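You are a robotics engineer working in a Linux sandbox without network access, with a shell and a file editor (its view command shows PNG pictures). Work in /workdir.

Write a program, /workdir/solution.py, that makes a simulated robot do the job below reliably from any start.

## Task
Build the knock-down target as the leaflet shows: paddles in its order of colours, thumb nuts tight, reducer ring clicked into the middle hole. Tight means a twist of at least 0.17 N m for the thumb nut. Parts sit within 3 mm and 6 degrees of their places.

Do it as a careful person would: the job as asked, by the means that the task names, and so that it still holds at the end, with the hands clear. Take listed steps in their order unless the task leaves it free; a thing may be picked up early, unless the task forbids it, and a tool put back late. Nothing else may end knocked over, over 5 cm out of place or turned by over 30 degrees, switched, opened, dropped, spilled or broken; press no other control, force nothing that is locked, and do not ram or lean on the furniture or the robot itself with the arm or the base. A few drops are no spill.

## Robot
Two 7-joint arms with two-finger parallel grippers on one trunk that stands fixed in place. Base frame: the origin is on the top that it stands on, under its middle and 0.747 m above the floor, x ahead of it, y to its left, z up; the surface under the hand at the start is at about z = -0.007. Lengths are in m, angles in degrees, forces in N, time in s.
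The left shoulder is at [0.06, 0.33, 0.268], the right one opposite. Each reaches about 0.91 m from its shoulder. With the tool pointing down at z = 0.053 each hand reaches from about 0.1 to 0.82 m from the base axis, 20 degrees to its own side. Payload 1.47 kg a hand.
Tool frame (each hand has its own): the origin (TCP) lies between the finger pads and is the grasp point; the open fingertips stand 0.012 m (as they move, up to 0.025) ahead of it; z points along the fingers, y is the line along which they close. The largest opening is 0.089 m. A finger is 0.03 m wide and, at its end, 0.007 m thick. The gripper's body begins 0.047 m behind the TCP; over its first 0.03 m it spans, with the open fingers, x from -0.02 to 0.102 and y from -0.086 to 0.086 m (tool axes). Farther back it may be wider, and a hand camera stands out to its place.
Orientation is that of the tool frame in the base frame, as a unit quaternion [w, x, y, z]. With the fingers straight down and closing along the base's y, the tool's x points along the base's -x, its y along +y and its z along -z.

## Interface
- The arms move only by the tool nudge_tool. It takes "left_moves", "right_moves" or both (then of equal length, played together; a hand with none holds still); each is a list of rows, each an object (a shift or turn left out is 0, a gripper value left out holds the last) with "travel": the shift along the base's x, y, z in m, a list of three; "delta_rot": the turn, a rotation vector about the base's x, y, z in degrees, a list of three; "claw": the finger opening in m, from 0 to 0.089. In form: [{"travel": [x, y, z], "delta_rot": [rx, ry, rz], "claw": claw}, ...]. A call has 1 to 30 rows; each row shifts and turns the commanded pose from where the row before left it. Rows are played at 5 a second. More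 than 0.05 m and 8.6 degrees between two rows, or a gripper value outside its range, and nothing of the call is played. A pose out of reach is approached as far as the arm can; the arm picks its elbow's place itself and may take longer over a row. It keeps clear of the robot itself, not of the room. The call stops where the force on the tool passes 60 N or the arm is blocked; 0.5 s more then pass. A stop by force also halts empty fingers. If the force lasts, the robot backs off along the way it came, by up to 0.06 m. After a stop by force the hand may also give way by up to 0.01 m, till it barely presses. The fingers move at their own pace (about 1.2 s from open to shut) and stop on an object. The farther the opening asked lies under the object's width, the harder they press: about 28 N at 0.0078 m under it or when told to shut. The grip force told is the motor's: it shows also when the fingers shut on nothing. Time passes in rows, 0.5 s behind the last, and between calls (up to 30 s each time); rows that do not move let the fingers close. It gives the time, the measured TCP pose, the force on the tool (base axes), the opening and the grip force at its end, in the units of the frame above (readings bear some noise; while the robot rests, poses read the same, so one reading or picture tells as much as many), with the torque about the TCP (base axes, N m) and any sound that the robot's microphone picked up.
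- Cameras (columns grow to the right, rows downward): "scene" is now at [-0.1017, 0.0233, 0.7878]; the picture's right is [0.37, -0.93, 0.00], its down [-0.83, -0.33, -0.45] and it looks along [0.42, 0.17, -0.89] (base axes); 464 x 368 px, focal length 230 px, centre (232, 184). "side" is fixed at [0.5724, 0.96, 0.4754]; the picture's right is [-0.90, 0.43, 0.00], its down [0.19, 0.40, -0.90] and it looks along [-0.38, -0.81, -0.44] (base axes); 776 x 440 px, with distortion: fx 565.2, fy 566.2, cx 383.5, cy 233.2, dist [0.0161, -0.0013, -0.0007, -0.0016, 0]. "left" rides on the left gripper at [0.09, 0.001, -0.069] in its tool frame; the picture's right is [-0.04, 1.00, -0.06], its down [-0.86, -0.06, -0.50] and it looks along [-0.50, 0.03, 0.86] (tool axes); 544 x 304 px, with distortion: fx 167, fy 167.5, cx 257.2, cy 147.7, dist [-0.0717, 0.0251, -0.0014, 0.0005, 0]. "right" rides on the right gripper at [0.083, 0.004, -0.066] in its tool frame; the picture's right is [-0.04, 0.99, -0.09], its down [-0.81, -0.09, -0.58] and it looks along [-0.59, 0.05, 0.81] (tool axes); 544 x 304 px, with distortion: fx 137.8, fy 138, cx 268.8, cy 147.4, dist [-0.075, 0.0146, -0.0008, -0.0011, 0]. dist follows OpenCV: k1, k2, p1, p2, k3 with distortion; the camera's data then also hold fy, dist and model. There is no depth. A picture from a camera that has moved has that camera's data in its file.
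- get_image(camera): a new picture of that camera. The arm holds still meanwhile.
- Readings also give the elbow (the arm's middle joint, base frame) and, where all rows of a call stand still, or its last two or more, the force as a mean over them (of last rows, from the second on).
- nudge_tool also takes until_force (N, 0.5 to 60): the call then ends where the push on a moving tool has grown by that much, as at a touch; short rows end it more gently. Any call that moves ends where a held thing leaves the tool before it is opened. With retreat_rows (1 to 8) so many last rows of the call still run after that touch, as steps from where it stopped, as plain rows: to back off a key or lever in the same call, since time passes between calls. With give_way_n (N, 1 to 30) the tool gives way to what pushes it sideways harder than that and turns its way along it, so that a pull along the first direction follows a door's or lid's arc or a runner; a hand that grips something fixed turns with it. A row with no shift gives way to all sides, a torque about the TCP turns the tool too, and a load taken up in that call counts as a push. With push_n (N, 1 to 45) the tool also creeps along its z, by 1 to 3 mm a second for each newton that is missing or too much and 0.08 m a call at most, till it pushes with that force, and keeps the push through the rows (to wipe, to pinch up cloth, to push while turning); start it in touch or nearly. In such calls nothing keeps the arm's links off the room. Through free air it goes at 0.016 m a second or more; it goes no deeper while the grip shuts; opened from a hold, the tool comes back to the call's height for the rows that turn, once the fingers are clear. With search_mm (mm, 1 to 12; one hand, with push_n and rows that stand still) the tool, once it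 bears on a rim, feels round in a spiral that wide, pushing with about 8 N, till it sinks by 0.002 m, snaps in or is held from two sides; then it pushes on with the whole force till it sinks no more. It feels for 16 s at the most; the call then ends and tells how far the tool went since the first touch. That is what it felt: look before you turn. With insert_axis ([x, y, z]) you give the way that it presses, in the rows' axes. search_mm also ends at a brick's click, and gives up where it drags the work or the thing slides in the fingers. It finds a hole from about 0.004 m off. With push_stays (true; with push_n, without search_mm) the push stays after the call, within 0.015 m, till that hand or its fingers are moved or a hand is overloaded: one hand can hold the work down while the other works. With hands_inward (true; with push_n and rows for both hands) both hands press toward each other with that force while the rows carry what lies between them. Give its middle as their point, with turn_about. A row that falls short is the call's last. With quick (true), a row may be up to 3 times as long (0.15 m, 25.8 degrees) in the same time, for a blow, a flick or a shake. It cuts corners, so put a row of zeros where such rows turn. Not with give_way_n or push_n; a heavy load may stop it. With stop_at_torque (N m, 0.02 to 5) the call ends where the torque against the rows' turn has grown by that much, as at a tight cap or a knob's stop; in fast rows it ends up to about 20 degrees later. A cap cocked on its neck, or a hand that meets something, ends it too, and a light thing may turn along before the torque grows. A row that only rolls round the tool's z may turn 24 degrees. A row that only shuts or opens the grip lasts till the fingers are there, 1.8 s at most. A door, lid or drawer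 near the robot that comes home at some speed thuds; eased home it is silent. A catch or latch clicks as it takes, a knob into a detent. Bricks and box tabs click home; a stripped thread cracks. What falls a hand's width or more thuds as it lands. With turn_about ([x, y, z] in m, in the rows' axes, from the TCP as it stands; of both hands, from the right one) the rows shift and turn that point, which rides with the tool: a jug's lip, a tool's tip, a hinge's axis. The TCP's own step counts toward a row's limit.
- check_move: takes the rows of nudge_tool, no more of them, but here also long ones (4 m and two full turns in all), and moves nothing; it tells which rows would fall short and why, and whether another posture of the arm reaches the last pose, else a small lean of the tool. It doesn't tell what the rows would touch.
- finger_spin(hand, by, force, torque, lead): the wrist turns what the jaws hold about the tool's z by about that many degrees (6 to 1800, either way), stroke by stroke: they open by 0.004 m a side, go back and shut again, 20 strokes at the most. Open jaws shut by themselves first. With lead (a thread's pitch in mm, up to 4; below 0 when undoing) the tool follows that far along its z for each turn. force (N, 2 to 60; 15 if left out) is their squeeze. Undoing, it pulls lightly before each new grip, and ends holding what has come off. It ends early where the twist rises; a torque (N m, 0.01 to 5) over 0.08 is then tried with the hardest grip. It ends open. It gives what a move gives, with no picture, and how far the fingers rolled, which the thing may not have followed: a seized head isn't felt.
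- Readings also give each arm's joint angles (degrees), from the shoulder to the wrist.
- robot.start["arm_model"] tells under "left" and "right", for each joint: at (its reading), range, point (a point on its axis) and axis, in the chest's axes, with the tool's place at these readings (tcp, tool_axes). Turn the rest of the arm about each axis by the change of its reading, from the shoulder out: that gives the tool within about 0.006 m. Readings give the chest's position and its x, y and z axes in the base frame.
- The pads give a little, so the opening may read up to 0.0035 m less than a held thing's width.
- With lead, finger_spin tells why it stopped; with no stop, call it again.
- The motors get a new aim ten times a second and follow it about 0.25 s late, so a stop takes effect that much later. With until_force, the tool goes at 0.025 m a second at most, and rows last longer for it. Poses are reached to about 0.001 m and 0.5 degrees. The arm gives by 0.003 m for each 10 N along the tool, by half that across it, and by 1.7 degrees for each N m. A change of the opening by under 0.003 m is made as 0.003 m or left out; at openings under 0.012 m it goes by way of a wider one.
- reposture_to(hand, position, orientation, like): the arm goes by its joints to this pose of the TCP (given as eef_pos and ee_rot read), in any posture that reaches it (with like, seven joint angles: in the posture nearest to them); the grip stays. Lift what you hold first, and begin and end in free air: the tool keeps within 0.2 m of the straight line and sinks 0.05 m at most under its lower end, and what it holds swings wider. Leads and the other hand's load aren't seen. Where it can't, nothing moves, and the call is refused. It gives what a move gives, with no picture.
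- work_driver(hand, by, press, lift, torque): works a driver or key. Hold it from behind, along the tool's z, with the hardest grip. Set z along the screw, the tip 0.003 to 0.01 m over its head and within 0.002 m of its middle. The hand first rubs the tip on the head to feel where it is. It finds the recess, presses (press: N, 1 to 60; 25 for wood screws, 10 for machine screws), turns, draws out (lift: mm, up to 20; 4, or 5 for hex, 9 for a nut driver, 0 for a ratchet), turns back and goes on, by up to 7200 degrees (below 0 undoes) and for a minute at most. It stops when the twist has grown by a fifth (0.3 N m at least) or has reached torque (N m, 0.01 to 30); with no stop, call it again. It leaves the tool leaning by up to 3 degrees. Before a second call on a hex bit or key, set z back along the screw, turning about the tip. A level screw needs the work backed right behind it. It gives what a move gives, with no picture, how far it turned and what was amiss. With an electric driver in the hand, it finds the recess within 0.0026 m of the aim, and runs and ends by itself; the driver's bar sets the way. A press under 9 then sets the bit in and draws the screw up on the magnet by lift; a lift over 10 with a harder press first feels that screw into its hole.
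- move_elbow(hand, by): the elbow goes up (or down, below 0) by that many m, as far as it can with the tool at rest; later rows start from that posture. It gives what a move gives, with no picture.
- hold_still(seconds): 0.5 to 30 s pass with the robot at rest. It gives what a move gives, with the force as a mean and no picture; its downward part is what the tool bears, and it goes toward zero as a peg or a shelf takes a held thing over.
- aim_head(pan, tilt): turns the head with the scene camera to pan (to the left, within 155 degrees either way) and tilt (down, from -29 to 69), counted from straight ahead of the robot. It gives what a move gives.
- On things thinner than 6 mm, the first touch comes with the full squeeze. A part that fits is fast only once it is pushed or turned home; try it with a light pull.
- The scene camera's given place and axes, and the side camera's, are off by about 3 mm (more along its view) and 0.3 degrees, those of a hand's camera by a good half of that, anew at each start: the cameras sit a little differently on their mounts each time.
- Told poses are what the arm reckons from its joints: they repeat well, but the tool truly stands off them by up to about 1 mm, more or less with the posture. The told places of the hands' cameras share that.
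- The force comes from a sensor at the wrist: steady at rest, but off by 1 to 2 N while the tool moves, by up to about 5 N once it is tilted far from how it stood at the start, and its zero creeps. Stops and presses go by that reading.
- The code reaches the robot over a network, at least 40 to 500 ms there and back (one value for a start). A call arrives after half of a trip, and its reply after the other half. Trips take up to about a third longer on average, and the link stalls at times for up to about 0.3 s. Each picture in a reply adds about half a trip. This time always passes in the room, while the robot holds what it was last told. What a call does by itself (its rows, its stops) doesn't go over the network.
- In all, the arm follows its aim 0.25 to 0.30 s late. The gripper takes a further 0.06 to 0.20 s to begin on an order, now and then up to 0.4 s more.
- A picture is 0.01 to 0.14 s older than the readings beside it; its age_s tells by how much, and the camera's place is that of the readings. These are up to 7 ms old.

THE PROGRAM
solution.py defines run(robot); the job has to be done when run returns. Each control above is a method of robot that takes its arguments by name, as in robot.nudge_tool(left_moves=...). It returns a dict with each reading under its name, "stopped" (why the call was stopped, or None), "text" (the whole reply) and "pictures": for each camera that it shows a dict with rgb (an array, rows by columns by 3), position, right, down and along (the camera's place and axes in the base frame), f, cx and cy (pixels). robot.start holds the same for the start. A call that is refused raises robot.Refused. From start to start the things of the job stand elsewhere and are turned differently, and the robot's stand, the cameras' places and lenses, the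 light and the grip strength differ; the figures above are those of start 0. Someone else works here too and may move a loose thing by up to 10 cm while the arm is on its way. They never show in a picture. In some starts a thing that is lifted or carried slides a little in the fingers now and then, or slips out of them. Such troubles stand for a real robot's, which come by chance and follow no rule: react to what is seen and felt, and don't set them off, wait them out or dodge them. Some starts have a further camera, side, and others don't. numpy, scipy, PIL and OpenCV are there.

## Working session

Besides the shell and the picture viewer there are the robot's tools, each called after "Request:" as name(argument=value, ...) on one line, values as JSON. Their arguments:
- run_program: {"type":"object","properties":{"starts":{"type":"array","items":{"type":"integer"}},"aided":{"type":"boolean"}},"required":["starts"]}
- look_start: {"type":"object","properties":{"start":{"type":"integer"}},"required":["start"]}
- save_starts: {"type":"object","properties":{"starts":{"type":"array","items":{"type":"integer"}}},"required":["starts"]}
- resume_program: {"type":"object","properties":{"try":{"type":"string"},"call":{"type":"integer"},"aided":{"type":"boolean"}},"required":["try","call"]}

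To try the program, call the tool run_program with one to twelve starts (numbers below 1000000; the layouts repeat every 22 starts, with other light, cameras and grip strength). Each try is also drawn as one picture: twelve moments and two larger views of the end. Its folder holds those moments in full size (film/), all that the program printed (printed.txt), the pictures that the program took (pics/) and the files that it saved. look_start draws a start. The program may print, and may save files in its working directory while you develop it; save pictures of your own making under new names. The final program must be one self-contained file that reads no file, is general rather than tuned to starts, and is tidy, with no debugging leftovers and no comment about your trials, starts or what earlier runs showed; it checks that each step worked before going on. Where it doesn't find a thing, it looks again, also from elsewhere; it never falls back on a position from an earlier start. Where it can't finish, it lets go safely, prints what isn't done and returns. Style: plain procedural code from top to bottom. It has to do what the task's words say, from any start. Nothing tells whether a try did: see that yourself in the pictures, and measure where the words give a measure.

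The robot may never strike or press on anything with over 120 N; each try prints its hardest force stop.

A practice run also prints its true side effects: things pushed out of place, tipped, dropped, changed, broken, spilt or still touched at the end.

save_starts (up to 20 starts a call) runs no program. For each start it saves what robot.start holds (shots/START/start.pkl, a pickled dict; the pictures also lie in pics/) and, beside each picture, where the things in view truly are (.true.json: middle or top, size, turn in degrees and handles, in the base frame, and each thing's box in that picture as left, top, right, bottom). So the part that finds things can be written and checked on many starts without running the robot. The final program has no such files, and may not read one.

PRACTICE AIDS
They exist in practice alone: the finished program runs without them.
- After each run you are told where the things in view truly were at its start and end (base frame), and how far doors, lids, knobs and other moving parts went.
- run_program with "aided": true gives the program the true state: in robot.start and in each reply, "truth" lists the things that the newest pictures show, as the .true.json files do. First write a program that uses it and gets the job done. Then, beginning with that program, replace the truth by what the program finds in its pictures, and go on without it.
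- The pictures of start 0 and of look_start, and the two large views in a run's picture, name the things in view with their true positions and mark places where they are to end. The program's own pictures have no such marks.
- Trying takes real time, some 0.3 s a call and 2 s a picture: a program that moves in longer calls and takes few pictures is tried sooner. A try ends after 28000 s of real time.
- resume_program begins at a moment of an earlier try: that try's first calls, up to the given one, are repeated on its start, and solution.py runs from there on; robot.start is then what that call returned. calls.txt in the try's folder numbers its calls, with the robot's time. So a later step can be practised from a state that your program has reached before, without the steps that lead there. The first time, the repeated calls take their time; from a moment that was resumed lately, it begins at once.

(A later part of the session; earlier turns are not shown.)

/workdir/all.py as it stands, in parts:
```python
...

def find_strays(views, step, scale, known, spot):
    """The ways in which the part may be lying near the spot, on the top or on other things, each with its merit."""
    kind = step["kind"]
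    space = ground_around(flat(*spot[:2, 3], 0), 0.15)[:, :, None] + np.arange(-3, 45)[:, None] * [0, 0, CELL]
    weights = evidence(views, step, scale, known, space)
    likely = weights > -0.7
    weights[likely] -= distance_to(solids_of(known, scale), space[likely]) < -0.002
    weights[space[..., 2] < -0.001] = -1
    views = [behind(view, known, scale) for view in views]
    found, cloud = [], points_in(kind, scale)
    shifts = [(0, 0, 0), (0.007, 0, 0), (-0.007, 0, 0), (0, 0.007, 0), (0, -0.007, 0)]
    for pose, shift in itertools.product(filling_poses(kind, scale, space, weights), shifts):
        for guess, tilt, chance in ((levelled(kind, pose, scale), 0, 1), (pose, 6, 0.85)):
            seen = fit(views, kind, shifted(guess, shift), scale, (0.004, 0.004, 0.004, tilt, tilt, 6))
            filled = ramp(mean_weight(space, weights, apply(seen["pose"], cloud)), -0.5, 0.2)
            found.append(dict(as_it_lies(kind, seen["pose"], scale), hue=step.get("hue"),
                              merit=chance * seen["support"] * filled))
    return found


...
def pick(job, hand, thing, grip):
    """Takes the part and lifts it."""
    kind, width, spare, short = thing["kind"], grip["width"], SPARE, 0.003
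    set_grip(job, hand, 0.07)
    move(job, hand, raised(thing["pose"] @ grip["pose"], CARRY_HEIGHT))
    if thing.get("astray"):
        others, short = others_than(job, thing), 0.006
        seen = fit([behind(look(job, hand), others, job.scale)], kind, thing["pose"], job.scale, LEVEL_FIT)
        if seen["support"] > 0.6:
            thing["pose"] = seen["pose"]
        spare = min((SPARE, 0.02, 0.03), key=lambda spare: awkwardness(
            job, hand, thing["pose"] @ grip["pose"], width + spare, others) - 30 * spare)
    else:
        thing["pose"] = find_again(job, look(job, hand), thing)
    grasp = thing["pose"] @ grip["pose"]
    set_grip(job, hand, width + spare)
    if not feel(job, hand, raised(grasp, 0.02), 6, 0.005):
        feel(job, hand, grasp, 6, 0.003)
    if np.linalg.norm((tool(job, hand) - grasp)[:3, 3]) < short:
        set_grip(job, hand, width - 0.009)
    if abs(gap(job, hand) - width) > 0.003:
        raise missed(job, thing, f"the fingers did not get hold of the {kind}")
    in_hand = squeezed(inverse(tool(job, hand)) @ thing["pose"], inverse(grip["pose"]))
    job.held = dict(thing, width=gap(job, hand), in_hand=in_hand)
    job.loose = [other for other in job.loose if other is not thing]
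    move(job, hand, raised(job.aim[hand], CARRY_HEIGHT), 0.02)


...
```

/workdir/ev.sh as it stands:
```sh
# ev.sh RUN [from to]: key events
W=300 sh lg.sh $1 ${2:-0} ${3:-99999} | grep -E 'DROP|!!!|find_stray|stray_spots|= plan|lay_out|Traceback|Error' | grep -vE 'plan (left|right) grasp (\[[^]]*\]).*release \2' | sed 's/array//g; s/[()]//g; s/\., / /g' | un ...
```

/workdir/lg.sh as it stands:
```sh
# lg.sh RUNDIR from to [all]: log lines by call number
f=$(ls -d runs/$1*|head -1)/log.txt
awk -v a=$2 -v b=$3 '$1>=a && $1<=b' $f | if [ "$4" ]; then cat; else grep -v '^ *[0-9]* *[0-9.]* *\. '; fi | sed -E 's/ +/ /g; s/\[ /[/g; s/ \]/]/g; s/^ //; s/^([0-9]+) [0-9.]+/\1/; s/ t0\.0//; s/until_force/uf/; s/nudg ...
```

```bash
cd /workdir && for s in 27 35; do echo == $s; W=120 sh ev.sh 023_start$s | grep -v 'stray_spots\|> lay_out' | sed 's/find_strays//; s/ merit//; s/release/rel/; s/the fingers did not get hold of the/nohold/' | head -58; done
```

```text
== 27
118 = plan right grasp [181.3 289. 43.8] y-15.0 t20.0 rel [325.4 350.1 51.6] y-46.2 t20.0 w16 checks 25
130 DROP spacer 0.7612207035698692
131 !!! carry the spacer slipped out of the fingers
172 =  [[270.4 413.8 9.9] y-73.7 t90.0 0.88 True TRUE [270. 415.] y-164.0 t90 z[-0.005, 0.015]]
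(1 x plan None) 186 = plan left grasp [270.4 413.8 30.4] y106.3 rel [560. 460. 28.3] y136.3 t0.0 w16 checks 3
193 !!! pick nohold spacer
239 =  [[273.7 414.4 9.9] y-73.3 t90.0 0.90 True TRUE [274. 416.] y-164.0 t90 z[-0.005, 0.015]]
(1 x plan None) 261 = plan left grasp [273.7 414.4 30.4] y-73.3 rel [560. 460. 28.3] y-43.3 t0.0 w16 checks 3
268 !!! pick nohold spacer
358 = plan left grasp [166.7 142.1 45.] y-60.0 rel [320.8 355.3 52.8] y-1.3 t0.0 w16 checks 54
428 = plan right grasp [151.1 249.5 43.8] y-30.0 t20.0 rel [224.2 325.3 51.6] y-46.1 t20.0 w16 checks 24
440 DROP spacer 0.7809123116135291
441 !!! carry the spacer slipped out of the fingers
482 =  [[275.5 414.9 9.8] y-73.5 t90.0 0.90 True TRUE [276. 416.] y-163.0 t90 z[-0.005, 0.015]]
(1 x plan None) 526 = plan left grasp [275.5 414.9 30.3] y106.5 rel [560. 460. 28.3] y136.5 t0.0 w16 checks 3
547 = plan left grasp [546. 473.3 30.3] y136.5 t28.0 rel [418.4 -26.4 36.5] y16.5 t62.0 w16 checks 4
616 = plan right grasp [153.1 167.6 43.8] y15.0 t20.0 rel [225.1 325.8 51.6] y-46.3 t20.0 w16 checks 47
645 = plan right grasp [440. -20. 45.] y46.5 rel [269.7 125.8 52.8] y73.9 t0.0 w16 checks 4
657 DROP spacer 0.14644885035536004
658 !!! carry the spacer slipped out of the fingers
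705 =  [[435.1 -105.7 50.] y-174.2 t90.0 0.33 True TRUE [351. 12.] y-168.0 t90 z[-0.007, 0.013]]
728 =  [[320.1 -245.6 62.9] y6.8 t69.0 0.33 True TRUE [351. 12.] y-168.0 t90 z[-0.007, 0.013]]
765 =  [[542.7 -276.6 63.9] y-70.8 t77.4 0.33 True TRUE [351. 12.] y-168.0 t90 z[-0.007, 0.013]]
788 =  []
804 = plan left grasp [293.9 -237.4 74.2] y-154.1 t57.0 rel [291.6 -219.1 36.5] y-68.2 t62.0 w16 checks 39
812 !!! pick nohold spacer
864 =  [[426.5 -129.4 34.3] y-172.2 t90.0 0.54 True TRUE [351. 12.] y-168.0 t90 z[-0.007, 0.013]]
887 =  [[350.9 12.3 7.3] y-77.8 t90.0 0.93 True TRUE [351. 12.] y-168.0 t90 z[-0.007, 0.013]]
892 = plan right grasp [354.9 -6.5 29.8] y-77.8 t28.0 rel [458.9 -32.2 36.5] y147.2 t62.0 w16 checks 13
916 = plan right grasp [440. -20. 45.] y27.2 rel [270.2 125.9 52.8] y73.7 t0.0 w16 checks 4
941 !!! do_step no loose spacer is to be seen
1002 =  [[209.3 -260.7 55.4] y90.9 t33.6 0.29 True TRUE [270. 126.] y34.0 t0 z[0.003, 0.038]]
1025 =  [[293.3 -292.6 31.1] y-20.4 t90.0 0.27 True TRUE [270. 126.] y34.0 t0 z[0.003, 0.038]]
1034 = plan left grasp [209.1 -245.3 78.6] y0.9 t33.6 rel [300. -240. 45.] y90.9 w16 checks 24
1042 !!! pick nohold spacer
1108 =  [[534.3 -267. 70.5] y68.1 t69.3 0.32 True TRUE [270. 126.] y34.0 t0 z[0.003, 0.038]]
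1131 =  []
1136 = plan right grasp [548.9 -260.9 95.6] y81.7 t28.2 rel [453.9 -37.7 36.5] y128.1 t62.0 w16 checks 23
1144 !!! pick nohold spacer
1205 =  [[222.4 -266.3 40.8] y94.6 t20.6 0.30 True TRUE [270. 126.] y34.0 t0 z[0.003, 0.038]]
1228 =  [[283.6 -289.4 31.4] y-20.0 t90.0 0.27 True TRUE [270. 126.] y34.0 t0 z[0.003, 0.038]]
1237 = plan left grasp [221.6 -256.6 66.8] y-38.5 t20.6 rel [440. -20. 45.] y94.6 w16 checks 23
1245 !!! pick nohold spacer
1311 =  [[704.8 -493.4 50.] y-80.4 t90.0 0.43 True TRUE [270. 126.] y34.0 t0 z[0.003, 0.038]]
1334 =  [[703.1 -475.2 49.6] y101.7 t90.0 0.32 True TRUE [270. 126.] y34.0 t0 z[0.003, 0.038]]
1343 = plan right grasp [696.9 -514.3 69.5] y-65.5 t40.1 rel [417.8 -23.8 36.5] y9.6 t62.0 w16 checks 26
1349 !!! pick nohold spacer
1410 =  [[218.2 -273.3 36.7] y90.7 0.26 True TRUE [270. 126.] y34.0 t0 z[0.003, 0.038]]
1433 =  []
1442 = plan left grasp [218.2 -273.3 64.5] y45.7 rel [300. -240. 45.] y45.7 t0.0 w16 checks 23
1450 !!! pick nohold spacer
1516 =  [[209.2 -264.5 46.7] y87.2 0.28 True TRUE [270. 126.] y34.0 t0 z[0.003, 0.038]]
1539 =  [[291.6 -292.3 31.7] y160.8 t90.0 0.27 True TRUE [270. 126.] y34.0 t0 z[0.003, 0.038]]
1548 = plan left grasp [209.1 -257.6 74.2] y26.7 t24.0 rel [300. -240. 45.] y73.9 w16 checks 23
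1556 !!! pick nohold spacer
1622 =  [[222.7 -281.3 27.6] y103.2 t16.7 0.28 True TRUE [270. 126.] y34.0 t0 z[0.003, 0.038]]
1645 =  []
1656 = plan left grasp [220.9 -273.5 54.2] y-30.6 t16.7 rel [360. -40. 45.] y28.2 w16 checks 25
== 35
114 = plan right grasp [187.5 302.1 44.6] y0.0 t20.0 rel [355.8 273.9 52.8] y-27.4 t20.0 w16 checks 21
126 DROP spacer 0.09246946684388346
127 !!! carry the spacer slipped out of the fingers
181 =  [[159.6 322. 18.] y-176.9 0.35 None TRUE [150. 328.] y-119.0 t90 z[-0.003, 0.018]]
211 =  [[491.3 233.7 2.8] y-89.9 t90.0 0.55 True TRUE [188. 208.] y138.0 t0 z[0.0, 0.036]]
234 =  [[491. 221.6 4.4] y90.3 t90.0 0.46 True TRUE [203. 127.] y175.0 t0 z[0.0, 0.036]]
257 =  [[490.9 229.5 4.7] y90.8 t90.0 0.46 True TRUE [203. 127.] y175.0 t0 z[0.0, 0.036]]
280 =  [[490.8 221.7 5.6] y90.1 t90.0 0.49 True TRUE [203. 127.] y175.0 t0 z[0.0, 0.036]]
(2 x plan None) 301 !!! lay_out no hand can take the spacer as it lies
335 = plan right grasp [188.2 208.1 45.8] y-30.0 rel [349.6 277.3 54.] y-27.4 t0.0 w16 checks 3
369 = plan right grasp [204.3 127.3 45.8] y-15.0 rel [241.2 272.7 54.] y-57.5 t0.0 w16 checks 7
381 DROP spacer 0.48092215967545615
382 !!! carry the spacer slipped out of the fingers
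430 =  [[198.8 226.1 8.2] y137.5 t90.0 0.98 True TRUE [199. 225.] y-132.0 t90 z[-0.003, 0.018]]
438 = plan right grasp [210.7 215.2 32.1] y-42.5 t20.0 rel [577.7 -96.2 34.1] y137.5 t70.0 w16 checks 16
451 !!! carry the right arm stopped: @3 the arm was blocked hand on something outside; the commanded pose is now the mea
453 !!! carry the right arm stopped: @2 the arm was blocked hand on something outside; the commanded pose is now the mea
455 !!! carry the right arm stopped: @2 the arm was blocked forearm on something outside; the commanded pose is now the 
461 !!! carry the right arm stopped: @1 the arm was blocked forearm on something outside; the commanded pose is now the 
463 !!! carry the right arm stopped: @2 the arm was blocked; the commanded pose is now the measured one
465 !!! carry the right arm stopped: @1 the arm was blocked forearm on something outside; the commanded pose is now the 
469 !!! carry the right arm stopped: @2 the arm was blocked forearm on something outside; the commanded pose is now the 
```

```bash
cd /workdir && ls && wc -l src/*.py
```

```text
all.py
base.py
bench.py
build.sh
cal.pkl
collect1.py
crop.py
dev.py
ed.py
ev.sh
harness.py
lg.sh
lint.py
m1.py
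m2.py
m3.py
m4.py
m5.py
m6.py
m7.py
mech_base.py
mech_last.py
mock.py
mode.sh
pics
pr.sh
runs
shots
sn.py
solution.py
sq.py
src
src_v1
src_v2
st.py
st2.py
start0
t1.py
t2.py
t3.py
t4.py
t5.py
t6.py
t7.py
t8.py
t9.py
tools.py
v
  216 src/a_geometry.py
   46 src/b_kit.py
  432 src/c_vision.py
  200 src/d_arms.py
  209 src/e_look.py
  170 src/f_plan.py
  343 src/g_job.py
 1616 total
```

```bash
cd /workdir && cat src/a_geometry.py src/b_kit.py
```

```text
import contextlib
import functools
import itertools
import re
import types

import cv2
import numpy as np
from scipy import ndimage
from scipy.spatial.transform import Rotation


# ---------------------------------------------------------------- poses

def wrap(angle):
    return (angle + 180) % 360 - 180


def turn(vector):
    """Rotation matrix of a rotation vector in degrees."""
    return cv2.Rodrigues(np.radians(np.asarray(vector, float)))[0]


def turn_vector(matrix):
    return np.degrees(Rotation.from_matrix(matrix).as_rotvec())


def frame(position=(0, 0, 0), rotation=None):
    pose = np.eye(4)
    pose[:3, 3] = position
    if rotation is not None:
        pose[:3, :3] = rotation
    return pose


def flat(x, y, z, yaw=0.0):
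    return frame((x, y, z), turn((0, 0, yaw)))


def shifted(pose, shift):
    return frame(pose[:3, 3] + shift, pose[:3, :3])


def raised(pose, height):
    return shifted(pose, (0, 0, height))


def inverse(pose):
    return frame(-pose[:3, :3].T @ pose[:3, 3], pose[:3, :3].T)


def apply(pose, points):
    return np.asarray(points, float) @ pose[:3, :3].T + pose[:3, 3]


def yaw_of(pose):
    return np.degrees(np.arctan2(pose[1, 0], pose[0, 0]))


def tilt_of(pose):
    return np.degrees(np.arccos(np.clip(pose[2, 2], -1, 1)))


def apart(first, second):
    """The distance between two poses, seen from above."""
    return np.linalg.norm((first - second)[:2, 3])


def points_along(corners, step, least=1):
    """Evenly spaced points on the line through the corners, without the first corner."""
    lengths = np.r_[0, np.cumsum(np.linalg.norm(np.diff(corners, axis=0), axis=1))]
    stops = np.linspace(0, lengths[-1], max(least, 1 + int(lengths[-1] / step)) + 1)[1:]
    return np.stack([np.interp(stops, lengths, values) for values in np.transpose(corners)], 1)


def tool_at(position, yaw, lean=0.0):
    """Tool pointing down with its camera toward yaw; the lean swings the fingers that way."""
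    return frame(position, turn((0, 0, yaw)) @ np.diag([1.0, -1.0, -1.0]) @ turn((0, lean, 0)))


# ---------------------------------------------------------------- solids
# A solid is (is_round, axes, middle, half sizes); a round one has its axis along its own z.

def box(x0, x1, y0, y1, z0, z1):
    low, high = np.array([x0, y0, z0]) / 1000, np.array([x1, y1, z1]) / 1000
    return False, np.eye(3), (low + high) / 2, abs(high - low) / 2


def post(x, y, radius, z0, z1):
    return (True,) + box(x - radius, x + radius, y - radius, y + radius, z0, z1)[1:]


def roller(x, z, radius, length):
    return True, turn((90, 0, 0)), np.array([x, 0, z]) / 1000, np.array([radius, radius, length / 2]) / 1000


def placed(solids, pose, scale=1.0):
    return [(is_round, pose[:3, :3] @ axes, apply(pose, middle * scale), half * scale)
            for is_round, axes, middle, half in solids]


def distance_to(solids, points):
    """Distance of each point from the nearest solid, below zero inside one."""
    nearest = np.full(points.shape[:-1], np.inf)
    for is_round, axes, middle, half in solids:
        local = (points - middle) @ axes
        over = abs(local) - half
        if is_round:
            over = np.stack([np.hypot(local[..., 0], local[..., 1]) - half[0], over[..., 2]], -1)
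        nearest = np.minimum(nearest, np.linalg.norm(np.maximum(over, 0), axis=-1) + np.minimum(over.max(-1), 0))
    return nearest


def first_hit(solids, eye, points, grow=0.0):
    """Where the sight line to each point first enters a solid, as a share of the way to that point."""
    first = np.full(len(points), np.inf)
    for is_round, axes, middle, half in solids:
        origin, way, half = (eye - middle) @ axes, (points - eye) @ axes + 1e-12, half + grow
        near, far = (-half - origin) / way, (half - origin) / way
        enter, leave = np.minimum(near, far).max(1), np.maximum(near, far).min(1)
        if is_round:
            a = (way[:, :2] ** 2).sum(1)
            b = way[:, :2] @ origin[:2]
            root = np.sqrt(np.maximum(b * b - a * (origin[:2] @ origin[:2] - half[0] ** 2), 0))
            enter, leave = np.maximum(enter, (-b - root) / a), np.minimum(leave, (-b + root) / a)
        first = np.where((enter < leave) & (leave > 0), np.minimum(first, enter), first)
    return first


def spaced(half, step):
    count = max(2, int(2 * half / step))
    return ((np.arange(count) + 0.5) / count * 2 - 1) * half


def around(radius, step):
    angle = spaced(np.pi, min(step / radius, 0.5))
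    return np.stack([np.cos(angle), np.sin(angle), 0 * angle], 1)


def solid_outline(solid, eye, step):
    """Rows of (point, tangent, outward) along the silhouette of one solid."""
    is_round, axes, middle, half = solid
    eye = (eye - middle) @ axes
    unit = np.eye(3)
    pieces = [np.zeros((0, 3, 3))]

    def add(points, tangent, outward):
        pieces.append(np.stack(np.broadcast_arrays(points, tangent, outward), 1))

    if is_round:
        radial = around(half[0], step)
        for side in (-1, 1):
            rim = radial[(radial @ eye > half[0]) != (side * eye[2] > half[2])]
            add(rim * half[0] + side * half[2] * unit[2], np.cross(unit[2], rim), rim + side * unit[2])
        away = np.hypot(eye[0], eye[1])
        for side in (-1, 1) if away > half[0] else ():
            angle = np.arctan2(eye[1], eye[0]) + side * np.arccos(half[0] / away)
            out = np.array([np.cos(angle), np.sin(angle), 0])
            add(out * half[0] + spaced(half[2], step * np.linalg.norm(eye) / away)[:, None] * unit[2], unit[2], out)
    else:
        for (k, i, j), a, b in itertools.product(((0, 1, 2), (1, 2, 0), (2, 0, 1)), (-1, 1), (-1, 1)):
            if (a * eye[i] > half[i]) != (b * eye[j] > half[j]):
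                out = a * unit[i] + b * unit[j]
                add(out * half + spaced(half[k], step)[:, None] * unit[k], unit[k], out)
    rows = np.concatenate(pieces) @ axes.T
    rows[:, 0] += middle
    return rows


def outline(solids, eye, step):
    """The outer silhouette of several solids together."""
    pieces = []
    for k, solid in enumerate(solids):
        rows = solid_outline(solid, eye, step)
        pieces.append(rows[np.isinf(first_hit(solids[:k] + solids[k + 1:], eye, rows[:, 0], 0.0008))])
    return np.concatenate(pieces)


# ---------------------------------------------------------------- cameras

def view_of(picture):
    """A picture with its camera: axes holds right, down and along as columns."""
    lens = np.array([[picture["f"], 0, picture["cx"] - 0.5],
                     [0, picture.get("fy", picture["f"]), picture["cy"] - 0.5], [0, 0, 1]])
    return {"rgb": np.asarray(picture["rgb"], np.float32), "eye": np.array(picture["position"], float),
            "axes": np.stack([picture["right"], picture["down"], picture["along"]], 1),
            "lens": lens, "dist": np.array(picture.get("dist", np.zeros(5)), float), "blockers": []}


def corrected(view, mount):
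    """The view with its camera shifted (m) and turned (degrees) in the camera's own axes."""
    return dict(view, eye=view["eye"] + view["axes"] @ mount[:3], axes=view["axes"] @ turn(mount[3:]))


def project(view, points):
    local = (points - view["eye"]) @ view["axes"]
    depth = np.maximum(local[..., 2], 1e-4)
    x, y = local[..., 0] / depth, local[..., 1] / depth
    k1, k2, p1, p2, k3 = view["dist"]
    r2 = np.minimum(x * x + y * y, 6.0)
    gain = 1 + r2 * (k1 + r2 * (k2 + r2 * k3))
    bent = np.stack([x * gain + 2 * p1 * x * y + p2 * (r2 + 2 * x * x),
                     y * gain + p1 * (r2 + 2 * y * y) + 2 * p2 * x * y], -1)
    pixels = bent * np.diag(view["lens"])[:2] + view["lens"][:2, 2]
    return np.where((r2 < 6.0)[..., None], pixels, -999.0)


def in_picture(view, pixels, margin=0):
    height, width = view["rgb"].shape[:2]
    return ((pixels >= margin) & (pixels <= np.array([width, height]) - 1 - margin)).all(-1)


def sample(image, pixels):
    grid = pixels.reshape(len(pixels), -1, 2).astype(np.float32)
    values = cv2.remap(image, grid[..., 0], grid[..., 1], cv2.INTER_LINEAR, borderMode=cv2.BORDER_REPLICATE)
    return values.reshape(pixels.shape[:-1] + image.shape[2:])


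# ---------------------------------------------------------------- the kit
# Nominal sizes in mm, from the middle of each part's underside; the kit's true scale is measured.
# colour and levels: the part's colour, and two heights at which it shows;
# period: the turn after which the part looks the same, 0 for a round one;
# grip: where along x the fingers close, how high their tips stay, the width there, how far aside they may close;
# yaws: the tool's yaws on the part; body: what makes the silhouette; extras: what else is in a hand's way;
# trim: the same, but of another colour; marks: dark circles (x, y, radius, z); bore: the radius of a middle hole.

STUDS = [(53, 108), (-53, 108), (-53, -108), (53, -108)]
LANES = [80, 40, 0, -40, -80]
ANY_YAW = tuple(range(0, 360, 15))
KIT = {
    "back": {"colour": "blue", "levels": (2, 7), "period": 180,
             "body": [box(-65, 65, -120, 120, 0, 7.5), box(-51, -46, -97, 97, 4, 30)],
             "extras": [box(-51, -29, -97, 97, 0, 30.5)],
             "trim": [post(-40, y, 3, 0, 40) for y in (-60, 60)] + [post(x, y, 3, 0, 58) for x, y in STUDS]},
    "plate": {"colour": "pale", "levels": (3, 3), "period": 360, "grip": (-8, 6, 12, 15), "yaws": (-90, 90),
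              "body": [box(-65, 65, -120, 120, 2.8, 3)], "extras": [box(-65, 65, -120, 120, 0, 3)],
              "trim": [box(-14, -2, -33, 33, 0, 22)], "marks": [(28, y, 17.2, 3) for y in LANES]},
    "strip": {"colour": "green", "levels": (3, 11), "period": 180, "grip": (0, 4, 24, 40), "yaws": (-90, 90),
              "body": [box(-11.9, 11.9, -94.9, 94.9, 0.8, 11.7)]},
    "bar": {"colour": "pale", "levels": (11, 11), "period": 180, "grip": (0, 2, 22, 35), "yaws": (-90, 90),
            "body": [box(-11, 11, -97, 97, 10.8, 11)], "extras": [box(-11, 11, -97, 97, 0, 11)],
            "marks": [(0, y, 3.5, 11) for y in (-60, 60)]},
    "paddle": {"colour": "warm", "levels": (3, 9), "period": 360, "grip": (-8, 2, 12.2, 6), "yaws": (0, 180),
               "body": [post(28.5, 0, 15.6, 0.2, 9.9), box(-39.5, 28, -5.7, 5.7, 0.2, 9.9), roller(-39.5, 5, 4.8, 27)]},
    "ring": {"colour": "purple", "levels": (9, 15), "period": 0, "grip": (0, 8.5, 33.6, 9), "yaws": ANY_YAW,
             "body": [post(0, 0, 16.7, 6.5, 16), post(0, 0, 13, 0, 6.5)], "extras": [post(0, 0, 15, 0, 17.6)],
             "bore": 10},
    "nut": {"colour": "warm", "levels": (12, 16), "period": 0, "grip": (0, 4, 24.2, 9), "yaws": ANY_YAW,
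            "body": [post(0, 0, 11.6, 1, 15.8)], "bore": 5},
    "spacer": {"colour": "dark", "levels": (5, 30), "period": 0, "grip": (0, 20, 16, 9), "yaws": ANY_YAW,
               "body": [post(0, 0, 7.9, 0.5, 35.3)]},
}


def top_of(kind, scale):
    solids = solids_of([{"kind": kind, "pose": frame()}], scale)
    return max((middle + abs(axes) @ half)[2] for _, axes, middle, half in solids)


def solids_of(things, scale):
    return [solid for thing in things for part in ("body", "extras", "trim")
            for solid in placed(KIT[thing["kind"]].get(part, []), thing["pose"], scale)]
```

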